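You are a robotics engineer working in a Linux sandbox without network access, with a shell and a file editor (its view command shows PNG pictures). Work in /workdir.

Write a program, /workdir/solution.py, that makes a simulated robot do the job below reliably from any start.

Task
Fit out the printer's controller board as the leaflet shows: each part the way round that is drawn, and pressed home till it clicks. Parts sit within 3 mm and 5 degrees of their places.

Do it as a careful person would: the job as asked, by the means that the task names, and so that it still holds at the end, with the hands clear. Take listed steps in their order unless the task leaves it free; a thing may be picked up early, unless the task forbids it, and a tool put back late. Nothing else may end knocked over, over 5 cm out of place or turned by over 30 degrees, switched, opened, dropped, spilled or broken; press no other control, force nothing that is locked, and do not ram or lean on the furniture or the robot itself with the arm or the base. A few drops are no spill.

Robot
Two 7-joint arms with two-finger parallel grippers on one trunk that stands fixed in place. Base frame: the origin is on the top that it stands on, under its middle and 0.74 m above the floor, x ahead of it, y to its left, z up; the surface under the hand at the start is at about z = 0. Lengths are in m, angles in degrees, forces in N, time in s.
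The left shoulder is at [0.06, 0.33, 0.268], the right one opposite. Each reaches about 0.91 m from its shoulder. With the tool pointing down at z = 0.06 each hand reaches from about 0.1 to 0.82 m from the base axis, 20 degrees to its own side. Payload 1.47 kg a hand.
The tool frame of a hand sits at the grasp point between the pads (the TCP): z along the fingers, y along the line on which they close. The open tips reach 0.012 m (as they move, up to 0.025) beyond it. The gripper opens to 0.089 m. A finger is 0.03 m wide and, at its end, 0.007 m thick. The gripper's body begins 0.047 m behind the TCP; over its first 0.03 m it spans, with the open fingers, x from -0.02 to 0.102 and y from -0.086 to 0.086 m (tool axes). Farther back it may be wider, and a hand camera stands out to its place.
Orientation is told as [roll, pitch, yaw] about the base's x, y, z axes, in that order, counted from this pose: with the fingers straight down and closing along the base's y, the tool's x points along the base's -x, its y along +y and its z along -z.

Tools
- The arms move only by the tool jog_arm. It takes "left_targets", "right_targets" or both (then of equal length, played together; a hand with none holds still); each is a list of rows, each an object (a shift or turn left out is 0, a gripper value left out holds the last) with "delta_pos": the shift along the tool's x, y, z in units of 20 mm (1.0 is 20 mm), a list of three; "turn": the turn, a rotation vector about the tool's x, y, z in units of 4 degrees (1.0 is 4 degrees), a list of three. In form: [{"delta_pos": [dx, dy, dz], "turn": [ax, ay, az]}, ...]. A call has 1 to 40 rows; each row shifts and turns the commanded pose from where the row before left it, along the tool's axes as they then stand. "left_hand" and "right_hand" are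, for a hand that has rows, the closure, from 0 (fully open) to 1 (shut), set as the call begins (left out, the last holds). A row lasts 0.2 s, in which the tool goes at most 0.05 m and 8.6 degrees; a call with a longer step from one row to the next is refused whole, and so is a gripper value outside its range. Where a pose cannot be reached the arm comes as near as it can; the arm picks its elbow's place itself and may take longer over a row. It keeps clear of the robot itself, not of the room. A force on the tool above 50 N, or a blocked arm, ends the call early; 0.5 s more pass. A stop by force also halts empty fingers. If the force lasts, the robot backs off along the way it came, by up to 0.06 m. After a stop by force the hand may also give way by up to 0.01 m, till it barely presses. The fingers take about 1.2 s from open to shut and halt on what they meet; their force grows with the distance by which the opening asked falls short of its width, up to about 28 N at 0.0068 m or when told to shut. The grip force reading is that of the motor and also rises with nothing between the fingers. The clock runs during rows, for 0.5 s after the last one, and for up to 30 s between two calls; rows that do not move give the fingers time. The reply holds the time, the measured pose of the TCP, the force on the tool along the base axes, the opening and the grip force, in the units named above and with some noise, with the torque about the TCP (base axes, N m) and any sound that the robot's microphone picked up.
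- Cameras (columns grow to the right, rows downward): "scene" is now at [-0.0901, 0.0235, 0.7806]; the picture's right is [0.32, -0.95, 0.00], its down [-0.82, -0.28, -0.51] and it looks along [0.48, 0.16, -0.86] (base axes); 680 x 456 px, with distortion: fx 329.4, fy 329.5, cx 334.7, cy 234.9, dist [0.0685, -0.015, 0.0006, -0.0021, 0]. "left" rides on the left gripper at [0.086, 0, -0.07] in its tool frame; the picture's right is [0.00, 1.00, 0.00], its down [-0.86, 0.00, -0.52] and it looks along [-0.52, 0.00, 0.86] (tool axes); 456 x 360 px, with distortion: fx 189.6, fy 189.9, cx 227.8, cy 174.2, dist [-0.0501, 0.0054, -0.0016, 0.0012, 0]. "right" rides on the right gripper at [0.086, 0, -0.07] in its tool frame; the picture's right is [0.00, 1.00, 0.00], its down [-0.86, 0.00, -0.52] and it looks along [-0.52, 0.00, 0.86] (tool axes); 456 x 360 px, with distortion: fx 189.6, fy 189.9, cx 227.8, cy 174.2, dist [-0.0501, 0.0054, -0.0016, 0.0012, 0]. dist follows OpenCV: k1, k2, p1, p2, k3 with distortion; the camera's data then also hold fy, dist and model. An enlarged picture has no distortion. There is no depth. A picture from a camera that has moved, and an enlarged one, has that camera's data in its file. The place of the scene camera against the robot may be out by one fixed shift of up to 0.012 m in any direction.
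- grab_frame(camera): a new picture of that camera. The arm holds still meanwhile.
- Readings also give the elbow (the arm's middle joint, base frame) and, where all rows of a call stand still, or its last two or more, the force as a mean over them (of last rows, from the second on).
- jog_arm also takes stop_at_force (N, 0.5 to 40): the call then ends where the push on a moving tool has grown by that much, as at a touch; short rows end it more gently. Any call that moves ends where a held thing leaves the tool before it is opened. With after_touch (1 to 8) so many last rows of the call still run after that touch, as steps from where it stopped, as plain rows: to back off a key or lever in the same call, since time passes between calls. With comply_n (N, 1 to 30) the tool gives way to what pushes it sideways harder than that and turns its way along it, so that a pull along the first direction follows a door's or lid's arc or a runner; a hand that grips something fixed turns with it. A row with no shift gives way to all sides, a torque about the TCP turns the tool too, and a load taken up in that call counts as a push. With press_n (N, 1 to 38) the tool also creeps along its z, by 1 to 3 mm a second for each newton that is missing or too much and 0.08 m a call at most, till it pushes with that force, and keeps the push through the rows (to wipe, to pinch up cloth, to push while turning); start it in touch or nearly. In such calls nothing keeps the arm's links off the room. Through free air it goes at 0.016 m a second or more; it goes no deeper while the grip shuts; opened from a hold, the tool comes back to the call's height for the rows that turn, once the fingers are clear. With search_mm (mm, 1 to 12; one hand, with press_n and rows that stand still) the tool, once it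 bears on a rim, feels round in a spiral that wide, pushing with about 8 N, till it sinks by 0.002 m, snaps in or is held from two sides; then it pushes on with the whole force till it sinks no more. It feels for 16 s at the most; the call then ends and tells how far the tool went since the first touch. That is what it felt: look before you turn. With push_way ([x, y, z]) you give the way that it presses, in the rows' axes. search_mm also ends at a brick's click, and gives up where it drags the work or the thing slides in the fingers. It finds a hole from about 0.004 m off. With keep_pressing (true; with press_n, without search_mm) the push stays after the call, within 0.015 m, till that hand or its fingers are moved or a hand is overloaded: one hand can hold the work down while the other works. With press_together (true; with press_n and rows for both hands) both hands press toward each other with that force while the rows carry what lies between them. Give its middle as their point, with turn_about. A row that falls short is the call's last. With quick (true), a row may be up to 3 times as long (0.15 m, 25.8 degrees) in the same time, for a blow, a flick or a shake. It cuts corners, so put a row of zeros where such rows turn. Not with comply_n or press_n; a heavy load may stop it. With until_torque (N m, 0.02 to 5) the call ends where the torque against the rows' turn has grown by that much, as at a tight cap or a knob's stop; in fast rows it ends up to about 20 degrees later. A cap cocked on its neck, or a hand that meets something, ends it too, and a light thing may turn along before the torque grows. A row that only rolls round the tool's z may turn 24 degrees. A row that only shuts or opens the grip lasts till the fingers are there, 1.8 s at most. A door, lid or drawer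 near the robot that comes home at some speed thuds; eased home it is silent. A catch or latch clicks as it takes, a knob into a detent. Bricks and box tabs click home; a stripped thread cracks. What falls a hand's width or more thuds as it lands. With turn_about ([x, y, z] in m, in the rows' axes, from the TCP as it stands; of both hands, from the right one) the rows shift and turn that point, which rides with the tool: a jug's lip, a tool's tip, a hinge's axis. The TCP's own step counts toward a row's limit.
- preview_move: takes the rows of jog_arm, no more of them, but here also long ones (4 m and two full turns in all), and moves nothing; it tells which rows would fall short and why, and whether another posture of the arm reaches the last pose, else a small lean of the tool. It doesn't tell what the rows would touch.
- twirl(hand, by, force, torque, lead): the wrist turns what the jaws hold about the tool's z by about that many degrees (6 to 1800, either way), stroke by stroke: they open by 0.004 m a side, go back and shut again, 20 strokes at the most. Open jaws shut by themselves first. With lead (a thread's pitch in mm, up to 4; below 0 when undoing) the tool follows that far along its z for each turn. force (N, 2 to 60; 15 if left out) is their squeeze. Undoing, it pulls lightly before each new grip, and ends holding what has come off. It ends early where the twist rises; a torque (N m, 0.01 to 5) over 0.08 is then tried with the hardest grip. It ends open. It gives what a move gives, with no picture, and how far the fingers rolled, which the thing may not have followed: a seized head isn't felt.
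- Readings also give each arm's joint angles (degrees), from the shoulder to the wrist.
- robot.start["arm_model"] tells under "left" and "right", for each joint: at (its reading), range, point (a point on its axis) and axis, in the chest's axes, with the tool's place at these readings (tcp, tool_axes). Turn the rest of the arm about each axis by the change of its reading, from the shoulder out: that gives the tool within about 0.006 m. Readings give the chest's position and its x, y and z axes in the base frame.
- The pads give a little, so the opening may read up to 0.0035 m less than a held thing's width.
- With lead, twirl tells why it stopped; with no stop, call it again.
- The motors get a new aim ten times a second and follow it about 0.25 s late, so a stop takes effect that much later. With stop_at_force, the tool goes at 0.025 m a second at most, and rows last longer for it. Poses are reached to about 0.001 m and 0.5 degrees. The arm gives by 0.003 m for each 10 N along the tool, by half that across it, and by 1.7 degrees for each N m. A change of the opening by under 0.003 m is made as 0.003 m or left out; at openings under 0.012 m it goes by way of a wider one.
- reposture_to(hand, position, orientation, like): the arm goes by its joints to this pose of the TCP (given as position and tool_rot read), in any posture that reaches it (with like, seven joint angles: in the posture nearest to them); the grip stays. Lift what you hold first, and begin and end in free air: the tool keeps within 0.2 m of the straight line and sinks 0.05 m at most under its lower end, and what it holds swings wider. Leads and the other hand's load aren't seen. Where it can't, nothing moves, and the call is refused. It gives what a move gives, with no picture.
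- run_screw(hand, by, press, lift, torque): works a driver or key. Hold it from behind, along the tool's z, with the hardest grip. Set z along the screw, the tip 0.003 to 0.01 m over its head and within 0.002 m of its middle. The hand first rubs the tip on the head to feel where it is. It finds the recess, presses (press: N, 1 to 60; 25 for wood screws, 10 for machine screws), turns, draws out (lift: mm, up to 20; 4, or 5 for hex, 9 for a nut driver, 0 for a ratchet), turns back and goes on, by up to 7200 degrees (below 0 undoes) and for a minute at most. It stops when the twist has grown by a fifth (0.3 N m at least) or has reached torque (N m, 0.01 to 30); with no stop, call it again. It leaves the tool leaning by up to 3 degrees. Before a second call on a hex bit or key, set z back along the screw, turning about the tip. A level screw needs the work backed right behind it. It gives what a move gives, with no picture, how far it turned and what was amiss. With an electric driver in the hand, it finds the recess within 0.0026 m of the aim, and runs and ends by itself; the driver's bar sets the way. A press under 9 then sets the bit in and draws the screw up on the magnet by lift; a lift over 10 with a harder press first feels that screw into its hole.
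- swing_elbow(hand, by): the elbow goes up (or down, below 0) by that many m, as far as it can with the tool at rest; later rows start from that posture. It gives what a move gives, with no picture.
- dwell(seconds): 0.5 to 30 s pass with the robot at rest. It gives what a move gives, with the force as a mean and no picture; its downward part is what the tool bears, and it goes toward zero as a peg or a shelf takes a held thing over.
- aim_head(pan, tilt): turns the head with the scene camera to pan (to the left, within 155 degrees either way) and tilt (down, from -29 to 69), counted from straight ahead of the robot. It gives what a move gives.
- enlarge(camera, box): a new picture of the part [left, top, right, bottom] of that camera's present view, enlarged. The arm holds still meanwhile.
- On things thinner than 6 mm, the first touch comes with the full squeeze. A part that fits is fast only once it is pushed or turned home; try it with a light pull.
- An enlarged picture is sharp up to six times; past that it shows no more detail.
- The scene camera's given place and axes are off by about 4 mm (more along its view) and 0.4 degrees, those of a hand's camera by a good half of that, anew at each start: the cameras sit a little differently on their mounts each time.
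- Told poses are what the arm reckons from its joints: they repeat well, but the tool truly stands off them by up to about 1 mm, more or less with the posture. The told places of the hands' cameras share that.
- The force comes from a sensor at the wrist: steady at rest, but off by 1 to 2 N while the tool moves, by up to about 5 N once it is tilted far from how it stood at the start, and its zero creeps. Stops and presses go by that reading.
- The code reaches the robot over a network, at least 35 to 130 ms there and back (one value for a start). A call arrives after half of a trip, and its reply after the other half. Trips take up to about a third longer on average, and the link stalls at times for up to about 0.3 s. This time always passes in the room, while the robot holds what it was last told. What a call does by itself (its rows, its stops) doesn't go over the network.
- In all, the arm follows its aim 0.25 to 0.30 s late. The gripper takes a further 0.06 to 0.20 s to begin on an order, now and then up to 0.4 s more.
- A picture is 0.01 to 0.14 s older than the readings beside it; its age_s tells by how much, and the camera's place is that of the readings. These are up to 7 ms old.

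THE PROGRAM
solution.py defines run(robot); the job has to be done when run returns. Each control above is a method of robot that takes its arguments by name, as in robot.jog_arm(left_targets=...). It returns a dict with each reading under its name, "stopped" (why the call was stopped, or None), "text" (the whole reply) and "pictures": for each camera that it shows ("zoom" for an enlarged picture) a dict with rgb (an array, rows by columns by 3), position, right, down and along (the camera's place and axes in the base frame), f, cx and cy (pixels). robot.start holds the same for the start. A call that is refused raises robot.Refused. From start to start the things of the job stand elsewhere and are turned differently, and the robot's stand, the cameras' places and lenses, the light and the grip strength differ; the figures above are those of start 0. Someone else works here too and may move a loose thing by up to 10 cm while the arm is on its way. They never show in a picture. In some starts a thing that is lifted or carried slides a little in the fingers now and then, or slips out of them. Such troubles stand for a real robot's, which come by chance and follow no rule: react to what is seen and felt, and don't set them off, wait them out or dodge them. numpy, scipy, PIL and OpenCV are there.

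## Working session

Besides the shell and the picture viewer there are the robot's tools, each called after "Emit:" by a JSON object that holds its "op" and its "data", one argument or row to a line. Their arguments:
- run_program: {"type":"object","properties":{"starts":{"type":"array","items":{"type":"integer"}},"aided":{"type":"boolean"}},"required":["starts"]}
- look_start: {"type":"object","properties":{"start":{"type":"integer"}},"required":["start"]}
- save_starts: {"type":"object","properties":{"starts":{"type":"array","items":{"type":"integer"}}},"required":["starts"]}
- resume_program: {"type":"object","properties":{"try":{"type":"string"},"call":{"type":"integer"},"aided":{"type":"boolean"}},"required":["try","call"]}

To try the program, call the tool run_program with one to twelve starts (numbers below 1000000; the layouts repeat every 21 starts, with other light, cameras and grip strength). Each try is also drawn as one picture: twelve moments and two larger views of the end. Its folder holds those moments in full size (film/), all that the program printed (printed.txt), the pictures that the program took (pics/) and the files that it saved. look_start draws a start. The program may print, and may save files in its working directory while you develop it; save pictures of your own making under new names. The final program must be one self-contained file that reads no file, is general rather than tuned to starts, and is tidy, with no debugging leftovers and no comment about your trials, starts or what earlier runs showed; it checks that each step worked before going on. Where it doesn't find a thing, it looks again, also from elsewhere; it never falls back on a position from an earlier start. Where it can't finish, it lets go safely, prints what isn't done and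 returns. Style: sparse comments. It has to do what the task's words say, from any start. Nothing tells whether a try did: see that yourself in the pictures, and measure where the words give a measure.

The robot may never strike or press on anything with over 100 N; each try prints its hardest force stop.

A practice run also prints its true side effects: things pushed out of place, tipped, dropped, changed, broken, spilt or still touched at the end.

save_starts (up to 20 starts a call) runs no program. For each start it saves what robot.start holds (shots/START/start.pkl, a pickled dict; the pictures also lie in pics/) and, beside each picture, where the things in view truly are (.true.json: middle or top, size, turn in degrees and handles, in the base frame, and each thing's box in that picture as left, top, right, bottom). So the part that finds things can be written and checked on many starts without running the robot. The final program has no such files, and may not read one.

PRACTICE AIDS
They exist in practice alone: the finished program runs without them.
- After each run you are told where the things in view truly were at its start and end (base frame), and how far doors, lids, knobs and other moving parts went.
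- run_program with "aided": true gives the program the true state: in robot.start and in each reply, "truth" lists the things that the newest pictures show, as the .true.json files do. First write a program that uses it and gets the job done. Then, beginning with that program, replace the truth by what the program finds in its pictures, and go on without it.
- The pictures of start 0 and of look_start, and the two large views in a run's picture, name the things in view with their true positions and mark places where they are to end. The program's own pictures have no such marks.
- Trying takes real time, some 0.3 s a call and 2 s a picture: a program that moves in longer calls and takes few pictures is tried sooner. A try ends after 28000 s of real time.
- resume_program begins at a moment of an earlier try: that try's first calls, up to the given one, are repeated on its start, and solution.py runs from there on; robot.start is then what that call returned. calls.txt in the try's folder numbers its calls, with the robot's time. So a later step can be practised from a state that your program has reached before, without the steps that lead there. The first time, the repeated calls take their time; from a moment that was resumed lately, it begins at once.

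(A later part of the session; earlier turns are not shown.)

```bash
cd /workdir && ls && wc -l src/* && cat src/a_head.py src/b_kin.py src/c_shapes.py
```

```text
ba.py
ba2.py
build.py
core.py
devhead.py
dv.py
fake.py
fk.sh
kin.py
lib0.py
mosaic.py
pics
rect.py
runs
shots
showtrue.py
solution.py
src
start0
survey.py
t1.py
t10.py
t11.py
t12.py
t13.py
t14.py
t15.py
t16.py
t17.py
t2.py
t3.py
t4.py
t5.py
t6.py
t7.py
t8.py
t9.py
tmp
vs.py
x1.py
x2.py
x3.py
x4.py
x5.py
   88 src/a_head.py
   79 src/b_kin.py
  118 src/c_shapes.py
  147 src/d_things.py
  307 src/e_vision.py
  167 src/f_space.py
  238 src/g_rig.py
  120 src/h_find.py
  198 src/i_plan.py
  106 src/j_look.py
  221 src/k_skills.py
   94 src/l_main.py
 1883 total
"""Fits out the printer's controller board as its leaflet shows."""
import collections
import functools
import itertools

import cv2
import numpy as np
from scipy.spatial.transform import Rotation

MM = 0.001
X, Y, Z = np.eye(3)


# ---------------------------------------------------------------- geometry

def rot(axis, deg):
    """Rotation (or a stack of them) about the x, y or z axis, given as 0, 1 or 2."""
    a = np.radians(deg)
    c, s = np.cos(a), np.sin(a)
    i, j = (axis + 1) % 3, (axis + 2) % 3
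    R = np.zeros(np.shape(a) + (3, 3))
    R[..., axis, axis] = 1
    R[..., i, i], R[..., j, j], R[..., i, j], R[..., j, i] = c, c, -s, s
    return R


def pose(R=np.eye(3), p=(0, 0, 0)):
    T = np.zeros(np.broadcast_shapes(np.shape(R)[:-2], np.shape(p)[:-1]) + (4, 4))
    T[..., :3, :3], T[..., :3, 3], T[..., 3, 3] = R, p, 1
    return T


def inv(T):
    Rt = np.swapaxes(T[..., :3, :3], -1, -2)
    return pose(Rt, -(Rt @ T[..., :3, 3:])[..., 0])


def apply(T, pts):
    return np.asarray(pts) @ np.swapaxes(T[..., :3, :3], -1, -2) + (T[..., None, :3, 3] if T.ndim > 2 else T[:3, 3])


def shifted(T, d):
    return pose(T[..., :3, :3], T[..., :3, 3] + d)


def flat(x, y, yaw, z=0.0):
    return pose(rot(2, yaw), np.stack(np.broadcast_arrays(x, y, z), -1))


def norm(v):
    return np.sqrt(np.einsum('...i,...i', v, v))


def unit(v):
    return v / (norm(v)[..., None] + 1e-12)


def angle(Ta, Tb):
    c = ((Ta[..., :3, :3] * Tb[..., :3, :3]).sum((-1, -2)) - 1) / 2
    return np.degrees(np.arccos(np.clip(c, -1, 1)))


def gap(Ta, Tb):
    return norm(Ta[..., :3, 3] - Tb[..., :3, 3])


def heading(T):
    return np.degrees(np.arctan2(T[1, 0], T[0, 0]))


def wrap(deg):
    return (deg + 180) % 360 - 180


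def between(Ta, Tb, f):
    turn = Rotation.from_matrix(Ta[:3, :3].T @ Tb[:3, :3]).as_rotvec()
    f = np.asarray(f, float)[:, None]
    return pose(Ta[:3, :3] @ Rotation.from_rotvec(f * turn).as_matrix(), Ta[:3, 3] + f * (Tb[:3, 3] - Ta[:3, 3]))


def grid(*axes):
    return np.stack(np.meshgrid(*axes, indexing='ij'), -1).reshape(-1, len(axes))


def corners(lo, hi):
    return grid(*np.transpose([lo, hi]))


# ---------------------------------------------------------------- arm kinematics

HANDS = ('left', 'right')
SHOULDER = {'left': np.array([0.06, 0.33, 0.268]), 'right': np.array([0.06, -0.33, 0.268])}
SIGN = {'left': np.array([-1, 1, -1, 1, -1, 1, -1]), 'right': np.ones(7)}
LOW = np.array([-175, -116, -175, -3, -175, -95, -175.0])
HIGH = np.array([175, 118, 175, 181, 175, 178, 175.0])
UPPER, FORE, WRIST = np.array([[0.0525, 0, 0.293], [-0.0775, 0, 0.3425], [-0.076, 0, 0.097]])
TOOL, OPEN = 0.1498, 0.0887
DOWN = np.diag([-1.0, 1.0, -1.0])


def frames(hand, q):
    """Axes and origins of the seven links and of the tool, for one or many postures."""
    q = np.asarray(q, float) * SIGN[hand]
    R, p = np.eye(3), np.broadcast_to(SHOULDER[hand], q.shape[:-1] + (3,))
    out = []
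    for i, step in enumerate((None, None, None, UPPER, FORE, None, WRIST)):
        if step is not None:
            p = p + R @ step
        R = R @ rot(1 if i % 2 else 2, q[..., i])
        out.append(pose(R, p))
    return out + [pose(R @ rot(2, 180), p + R[..., 2] * TOOL)]


def forward(hand, q):
    return frames(hand, q)[-1]


def jacobian(hand, F):
    """The tool's shift and turn for each joint's turn, given the frames."""
    axes = np.stack([f[..., :3, 1 if i % 2 else 2] * SIGN[hand][i] for i, f in enumerate(F[:7])], -1)
    levers = F[7][..., :3, 3:] - np.stack([f[..., :3, 3] for f in F[:7]], -1)
    return np.concatenate([np.cross(axes, levers, axis=-2), axes], -2)


def postures(hand, T, rolls=np.arange(-168, 169, 4.0), margin=6):
    """All joint solutions for the tool pose T, one family for each angle of the last joint."""
    q7 = np.repeat(rolls, 2) * SIGN[hand][6]
    R6 = T[:3, :3] @ rot(2, 180 - q7)
    d = T[:3, 3] - T[:3, 2] * TOOL - R6 @ WRIST - SHOULDER[hand]
    a, b = norm(UPPER), norm(FORE)
    bend = (norm(d) ** 2 - a * a - b * b) / (2 * a * b)
    q4 = np.degrees(np.arccos(np.clip(bend, -1, 1)) + np.arctan2(UPPER[0], UPPER[2]) - np.arctan2(FORE[0], FORE[2]))
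    E = rot(1, q4)
    v, d = unit(UPPER + E @ FORE), unit(d)
    dl = np.einsum('nji,nj->ni', R6, d)
    c = (v * E[:, :, 2]).sum(1) / np.hypot(dl[:, 0], dl[:, 2] + 1e-12)
    q6 = np.degrees(np.arctan2(-dl[:, 0], dl[:, 2]) + np.tile([1, -1], len(rolls)) * np.arccos(np.clip(c, -1, 1)))
    R5 = R6 @ rot(1, -q6)
    n, m = unit(np.cross(d, R5[:, :, 2])), unit(np.cross(v, E[:, :, 2]))
    R3 = np.stack([d, n, np.cross(d, n)], 2) @ np.stack([v, m, np.cross(v, m)], 1)
    spin = np.swapaxes(R3 @ E, 1, 2) @ R5
    q1, q3, q5 = np.degrees([np.arctan2(R3[:, 1, 2], R3[:, 0, 2]), np.arctan2(R3[:, 2, 1], -R3[:, 2, 0]),
                             np.arctan2(spin[:, 1, 0], spin[:, 0, 0])])
    q2 = np.degrees(np.arccos(np.clip(R3[:, 2, 2], -1, 1)))
    q = np.stack([q1, q2, q3, q4, q5, q6, q7], 1)[(np.abs(bend) < 0.99) & (np.abs(c) < 1)]
    q = np.concatenate([q, q * [1, -1, 1, 1, 1, 1, 1] + [180, 0, 180, 0, 0, 0, 0]]) * SIGN[hand]
    q = (q - (LOW + HIGH) / 2 + 180) % 360 - 180 + (LOW + HIGH) / 2
    return q[((q > LOW + margin) & (q < HIGH - margin)).all(1)]


def follow(hand, q, path):
    """The postures along tool poses, by the least joint motion from q; None if it can't follow."""
    out = []
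    for T in path:
        for _ in range(8):
            F = frames(hand, q)
            err = np.r_[T[:3, 3] - F[7][:3, 3], Rotation.from_matrix(T[:3, :3] @ F[7][:3, :3].T).as_rotvec()]
            if norm(err) < 3e-4:
                break
            J = jacobian(hand, F)
            q = q + np.degrees(J.T @ np.linalg.solve(J @ J.T + 1e-5 * np.eye(6), err))
        else:
            return None
        if (q < LOW + 2).any() or (q > HIGH - 2).any():
            return None
        out.append(q)
    return np.array(out)


# ---------------------------------------------------------------- shapes (given in mm)

HUES = {'blue': (210, 28), 'green': (138, 28), 'orange': (23, 13), 'yellow': (50, 14), 'red': (2, 14),
        'purple': (265, 28), 'gold': (42, 16)}
COLOURS = list(HUES) + ['black', 'white', 'metal', 'lacquer']


def span(v):
    return v if isinstance(v, tuple) else (-v / 2, v / 2)


def box(colour, x, y, z, at=(0, 0), bevel=0.0):
    """A box; each extent is a centred size or (low, high). One without thickness is a marking."""
    lo, hi = np.sort([span(x), span(y), span(z)]).T + np.array([*at, 0.0])
    return colour, lo * MM, hi * MM, np.broadcast_to(bevel, 3) * MM


def disc(colour, width, z, at=(0, 0)):
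    return box(colour, width, width, z, at)[:3] + (None,)


def spaced(lo, hi, step):
    n = max(1, int(round((hi - lo) / step)))
    return lo + (np.arange(n) + 0.5) * (hi - lo) / n


def box_samples(lo, hi, bevel, step):
    """Edge points (place, direction, the two normals, bevel, smooth) and surface points (place, normal, area)."""
    E, edges, faces = np.eye(3), [], []
    thin = np.flatnonzero(hi == lo)
    for a, b, c in ((0, 1, 2), (1, 2, 0), (2, 0, 1)):
        for s, t in itertools.product((-1, 1), repeat=2):
            n, m = s * E[b], t * E[c]
            if len(thin):
                facing = E[thin[0]] * np.sign(lo[thin[0]])
                if facing @ (n + m) <= 0:
                    continue
            base, corner = (lo + hi) / 2 + (n + m) * ((hi - lo) / 2 - bevel[a]), max(bevel[b], bevel[c])
            if hi[a] - lo[a] > step / 2:
                for u in spaced(lo[a] + corner, hi[a] - corner, step):
                    edges.append([*np.where(E[a], u, base), *E[a], *(facing if len(thin) else n),
                                  *(facing if len(thin) else m), bevel[a], 0])
        us, vs = (spaced(lo[i], hi[i], max(1.5 * step, (hi - lo)[i] / 14)) for i in (b, c))
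        area = (hi - lo)[b] * (hi - lo)[c] / len(us) / len(vs)
        for s, w in ((-1, lo[a]), (1, hi[a])):
            if area and not (len(thin) and s * w < 0):
                faces += [[*(w * E[a] + u * E[b] + v * E[c]), *(s * E[a]), area] for u in us for v in vs]
    return edges, faces


def disc_samples(lo, hi, step):
    r, mid, edges, faces = (hi - lo)[0] / 2, (lo + hi) / 2 * (1, 1, 0), [], []
    n = max(10, int(2 * np.pi * r / step))
    tall = hi[2] > lo[2]
    heights = spaced(lo[2], hi[2], 1.5 * step)
    for R in rot(2, np.arange(n) * 360 / n):
        out, rim = R[:, 0], mid + r * R[:, 0]
        edges.append([*(rim + hi[2] * Z), *R[:, 1], *(out if tall else Z), *Z, 0, 0])
        if tall:
            edges.append([*(rim + lo[2] * Z), *R[:, 1], *out, *-Z, 0, 0])
            edges += [[*(mid + h * Z), *Z, *(rot(2, 180 / n) @ out), *(rot(2, -180 / n) @ out), r, 1] for h in heights]
            faces += [[*(rim + h * Z), *out, 2 * np.pi * r * (hi - lo)[2] / n / len(heights)] for h in heights]
    spots = grid(*[spaced(-r, r, min(1.5 * step, r))] * 2, [0])
    spots = spots[norm(spots) < r]
    for s, h in ((1, hi[2]), (-1, lo[2]))[:1 + tall]:
        faces += [[*(mid + p + h * Z), *(s * Z), np.pi * r * r / len(spots)] for p in spots]
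    return edges, faces


class Shape:
    """A thing as boxes and discs, with points along its edges and over its surface."""

    def __init__(self, step, *solids):
        self.step = step * MM
        edges, faces, bounds = [], [], []
        for i, (colour, lo, hi, bevel) in enumerate(solids):
            e, f = disc_samples(lo, hi, self.step) if bevel is None else box_samples(lo, hi, bevel, self.step)
            edges += [row + [i] for row in e]
            faces += [row + [COLOURS.index(colour), i] for row in f]
            trim = (hi - lo) * (0.07, 0.07, 0) if bevel is None else 0.3 * np.maximum(np.roll(bevel, 1), np.roll(bevel, 2))
            bounds.append((lo + trim, hi - trim + 1e-9))
        self.edges, self.faces, self.bounds = np.array(edges), np.array(faces), np.array(bounds)
        self.lo, self.hi = np.min([s[1] for s in solids], 0), np.max([s[2] for s in solids], 0)
        self.middle, self.radius = (self.lo + self.hi) / 2, norm(self.hi - self.lo) / 2
        self.rough = Shape(self.radius / 14 / MM, *solids) if self.radius > 20 * self.step else self

    def hides(self, pts, eye, own=None):
        """Which points (own axes) lie behind one of the solids, seen from the eye."""
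        near, far = np.float32(0), np.float32(1)
        for p, ray, (lo, hi) in zip(np.float32(pts.T)[..., None], np.float32(eye - pts + 1e-12).T[..., None], np.float32(self.bounds.T)):
            a, b = (lo - p) / ray, (hi - p) / ray
            near, far = np.maximum(near, np.minimum(a, b)), np.minimum(far, np.maximum(a, b))
        hit = near <= far
        if own is not None:
            hit[np.arange(len(pts)), own.astype(int)] = False
        return hit.any(1)

    def outline(self, eye):
        """The edge points that the eye sees, and their directions."""
        e = self.edges
        view = unit(eye - e[:, :3])
        a, b = (e[:, 6:9] * view).sum(1), (e[:, 9:12] * view).sum(1)
        keep = np.where(e[:, 13] > 0, a * b < 0, np.maximum(a, b) > 0.05)
        e, view, rim = e[keep], view[keep], (a * b < 0)[keep]
        out, side = unit(e[:, 6:9] + e[:, 9:12]), unit(np.cross(e[:, 3:6], view))
        pts = e[:, :3] + e[:, 12:13] * np.where(rim[:, None], side * np.sign((side * out).sum(1))[:, None], out)
        keep = ~self.hides(pts + 3e-5 * out, eye, e[:, 14])
        return pts[keep], e[keep, 3:6]

    def surface(self, eye):
        """The surface points that the eye sees, their apparent areas and colours."""
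        f = self.faces
        facing = (f[:, 3:6] * unit(eye - f[:, :3])).sum(1)
        f, facing = f[facing > 0.05], facing[facing > 0.05]
        keep = ~self.hides(f[:, :3] + 1e-5 * f[:, 3:6], eye, f[:, 8])
        return f[keep, :3], (f[:, 6] * facing)[keep], f[keep, 7].astype(int)
```

```bash
cd /workdir && cat src/d_things.py
```

```text
# ---------------------------------------------------------------- the things of the job

def headers(gauge):
    pins = [box('gold', 0.9, 0.9, (0, 6), (x, (i - 3.5) * 2.54)) for x in (-gauge, gauge) for i in range(8)]
    return pins + [box('black', 2.5, 20.3, (6, 8.5), (x, 0)) for x in (-gauge, gauge)]


def terminal(colour, width):
    levers = [box('metal', 3, 3, (21, 22), (x, y)) for x in spaced(0.5 - width / 2, width / 2 - 0.5, 5) for y in (-4.5, 4.5)]
    return [box(colour, width - 2.4, 7.8, (0, 7), bevel=(0.6, 0.6, 0)), box(colour, width, 14, (7, 21), bevel=0.6), *levers]


def socket(colour, at, size, top, mouth, slots=(0,)):
    return [box(colour, *size, (PCB, top), at)] + [box('black', *mouth, (top + 0.02,) * 2, (at[0] + x, at[1])) for x in slots]


def board():
    solids = [box('metal', 208, 122, (0, 29.5)), box('metal', 220, 134, (29.5, 32), bevel=(0, 0, 6)),
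              box('lacquer', 212, 126, (PCB - 1.6, PCB)), box('black', 15.6, 15.6, (PCB, 43.3), (-4, -5))]
    for x in range(-56, 57, 28):
        solids += socket('black', (x, 35), (19.4, 24.3), 50.8, (3, 20.7), (-6.35, 6.35))
        solids.append(disc('metal', 6, (PCB, 48.8), (x, 55)))
    solids += socket('black', (62, -5), (21.9, 24.3), 50.8, (3, 20.7), (-7.6, 7.6))
    solids += socket('metal', (-66, -5), (29.7, 7.9), 54.5, (25.9, 4.1))
    solids += socket('orange', (-76, -43), (34.6, 13.8), 51.3, (30.9, 9.8))
    for x in (-36, -5):
        solids += socket('green', (x, -43), (19.5, 13.8), 51.3, (15.8, 9.8))
    for x in (24, 50):
        solids += socket('black', (x, -43), (8.1, 20.9), 50.7, (3, 16.6))
    solids += socket('black', (82, -43), (16.8, 17.7), 50.7, (3, 14), (-5, 5))
    return solids + [disc('black', 6, (PCB, 86.5), (x, 35)) for x in (-88, 88)]


def bridge():
    solids = [box('orange', 198, 46, (0, 7.5), bevel=(0, 0, 7))]
    for side in (-1, 1):
        solids += [box('black', 39.7, 39.7, (7.5, 17.7), (42 * side, 0), (0, 0, 2.6)),
                   disc('yellow', 14, (17.75, 17.75), (42 * side, 0)), disc('black', 6.6, (7.52, 7.52), (88 * side, 0))]
    return solids


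def leaflet():
    drawings = [(-137, 215, 75, 38), (2, 213, 75, 36), (138, 213, 75, 36), (-140, 124, 75, 36), (-14, 126, 105, 46),
                (140, 120, 70, 32), (-135, 34, 62, 28), (0, 42, 85, 36), (135, 30, 115, 42)]
    cells = [box('white', 135, 87.5, (2.05, 2.05), (x, y)) for x, y in ((-135.5, 49.5), (135.5, 49.5), (0, 137), (-135.5, 224.5), (135.5, 224.5))]
    return [box('white', 426, (0, 300), (0, 2)), box('orange', 112, 22, (2.1, 2.1), (135, 63)), *cells,
            *[box('green', w, h, (2.1, 2.1), (x, y)) for x, y, w, h in drawings]]


def holder():
    return [box('white', 144, 44, (0, 9.6)), *[box('black', 1.3, 15, (9.62, 9.62), (x, 0)) for x in (-55, -5.5)]]


def resting(shape, up, lean=0.0, lift=0.0):
    """The pose in which that axis of the shape points up and its middle is over the origin."""
    R = {'z': np.eye(3), '-z': rot(0, 180), 'x': rot(1, -90 + lean), '-x': rot(1, 90 - lean),
         'y': rot(0, 90 - lean), '-y': rot(0, -90 + lean)}[up]
    low = min((corners(lo, hi) @ R[2]).min() for lo, hi in shape.bounds)
    return pose(R, -R @ shape.middle * (1, 1, 0) + (lift * MM - low) * Z)


class Kind:
    """A kind of thing. turns: in how many turns about its z it looks alike; ups: the axes that may point up as it lies,
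    with a semicolon before the unusual ones. For the parts, in mm: seats: their places on the board, home: the height
    of their foot there, entry: the same as they first touch, tops: how far up the part the finger tips may stay to fit
    it, waist: how far up a second hand may hold it.
    """

    def __init__(self, name, shape, colour, turns, ups, lean=0.0, seats=(), home=0.0, entry=0.0, tops=(), waist=0.0):
        self.name, self.shape, self.colour, self.turns = name, shape, colour, turns
        self.usual, self.rests = ([resting(shape, up, lean * ('x' in up)) for up in some.split()]
                                  for some in (ups.split(';')[0], ups.replace(';', '')))
        self.seats = [pose(p=np.array([x, y, home]) * MM) for x, y in seats]
        self.count, self.large = max(1, len(seats)), shape.radius > 0.05
        self.travel, self.tops, self.waist = (entry - home) * MM, np.array(tops) * MM, waist * MM
        self.alike = flat(0, 0, np.arange(turns) * 360 / turns)


PCB = 41.0
DRIVER = Kind('driver', Shape(1.3, *headers(6.35), box('purple', 15.2, 20.3, (8.5, 10.1)),
                              box('blue', 13.4, (-3.1, 9.9), (10.1, 23)), disc('metal', 4.4, (10.1, 12.3), (0, -6.5))),
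              'blue', 1, 'x -x; z y -y -z', -3, [(x, 35) for x in range(-56, 57, 28)], 44.8, 50.8, [13.8], 10.8)
RADIO = Kind('radio', Shape(1.3, *headers(7.6), box('red', 18, (-17, 11), (8.5, 10.1)), box('metal', 14.5, (-5.5, 9), (10.1, 15))),
             'red', 1, 'z; x -x -z -y', 0, [(62, -5)], 44.8, 50.8, [8, 11], 9)
CARD = Kind('card', Shape(1.5, box('black', 24, 2.1, (0, 32)), box('white', 19, (-1.07, -1.07), (10, 22)),
                          box('orange', 19, (-1.07, -1.07), (22, 29))),
            'black', 1, 'y -y', 0, [(-66, -5)], 44.5, 54.5, [19], 15)
NARROW = Kind('narrow terminal', Shape(1.3, *terminal('green', 16)), 'green', 2, 'y; z x -z', 0, [(-36, -43), (-5, -43)],
              44.3, 51.3, [14.5], 12)
WIDE = Kind('wide terminal', Shape(1.5, *terminal('orange', 31)), 'orange', 2, 'y; z x -z', 0, [(-76, -43)],
            44.3, 51.3, [14.5], 12)
FUSE = Kind('fuse', Shape(1.1, box('blue', 4, 18, (6.5, 16.5)), box('blue', 5, 19.1, (16.5, 18.8)),
                          *[box('metal', 0.8, 5.2, (0, 6.5), (0, y)) for y in (-4.6, 4.6)]),
            'blue', 2, 'x; y -z', 4, [(24, -43), (50, -43)], 44.2, 50.7, [14.3], 12.3)
RELAY = Kind('relay', Shape(1.5, box('yellow', 16, 23, (7, 31), bevel=1), *[box('metal', 0.8, 12, (0, 7), (x, 0)) for x in (-5, 5)]),
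             'yellow', 2, 'x; z y -z', 0, [(82, -43)], 43.7, 50.7, [19], 15.5)
PILLAR = Kind('pillar', Shape(1.2, disc('metal', 14.6, (0, 36)), disc('white', 14.6, (36.02, 36.02)), disc('black', 6.6, (36.05, 36.05))),
              'white', 12, 'z; x', 0, [(-88, 35), (88, 35)], PCB, 88, [23], 19)
BRIDGE = Kind('fan bridge', Shape(3.0, *bridge()), 'orange', 2, 'z', 0, [(0, 35)], PCB + 36, 88, [2.2])
BOARD = Kind('board', Shape(2.5, *board()), 'green', 1, 'z')
HOLDER = Kind('holder', Shape(3.0, *holder(), box('black', 24, 2.1, (9.6, 36), (46.5, 0))), 'white', 1, 'z')
BARE_HOLDER = Shape(3.0, *holder())
LEAFLET = Kind('leaflet', Shape(16.0, *leaflet()), 'white', 1, 'z')
LEAFLET.usual = LEAFLET.rests = [pose(rot(0, 60), (0, -0.075, 0.002))]
STEPS = [DRIVER, RADIO, CARD, NARROW, WIDE, RELAY, FUSE, PILLAR, BRIDGE]
CARD_SLOT = pose(p=(0.0465, 0, 0.004))


class Thing:
    """One thing at the pose T. It moves with its base, if it has one. A vague one has only been seen from afar."""

    def __init__(self, kind, T, base=None, vague=False):
        self.kind, self.shape = kind, BARE_HOLDER if kind is HOLDER else kind.shape
        self.base, self.vague, self.misses = base, vague, 0
        self.T = T

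    @property
    def T(self):
        return self.base.T @ self.own if self.base else self.own

    @T.setter
    def T(self, T):
        self.own = inv(self.base.T) @ T if self.base else T

    def rebase(self, base):
        self.base, self.T = base, self.T

    @property
    def middle(self):
        return apply(self.T, self.shape.middle)


def tip_reach(width):
    """How far the finger tips stand beyond the TCP at this opening."""
    return np.sqrt(0.0549 ** 2 - ((width - 0.0176) / 2) ** 2) - 0.0296


@functools.lru_cache(64)
def fingers(width):
    tip, half, solids = tip_reach(width) / MM, width / MM / 2, []
    for s in (-1, 1):
        solids += [box('black', 29.1, (s * half, s * (half + 1.83)), (tip - 37.6, tip - 0.6), bevel=(0, 2.8, 0)),
                   box('black', 32.1, (s * (half + 1.83), s * (half + 6.83)), (tip - 38.6, tip), bevel=(0, 3.3, 0)),
                   box('black', 17.4, (s * (half + 6.83), s * (half + 13.5)), (tip - 38.6, tip - 9.4), bevel=(0, 4, 0))]
    return Shape(1.2, *solids)
```

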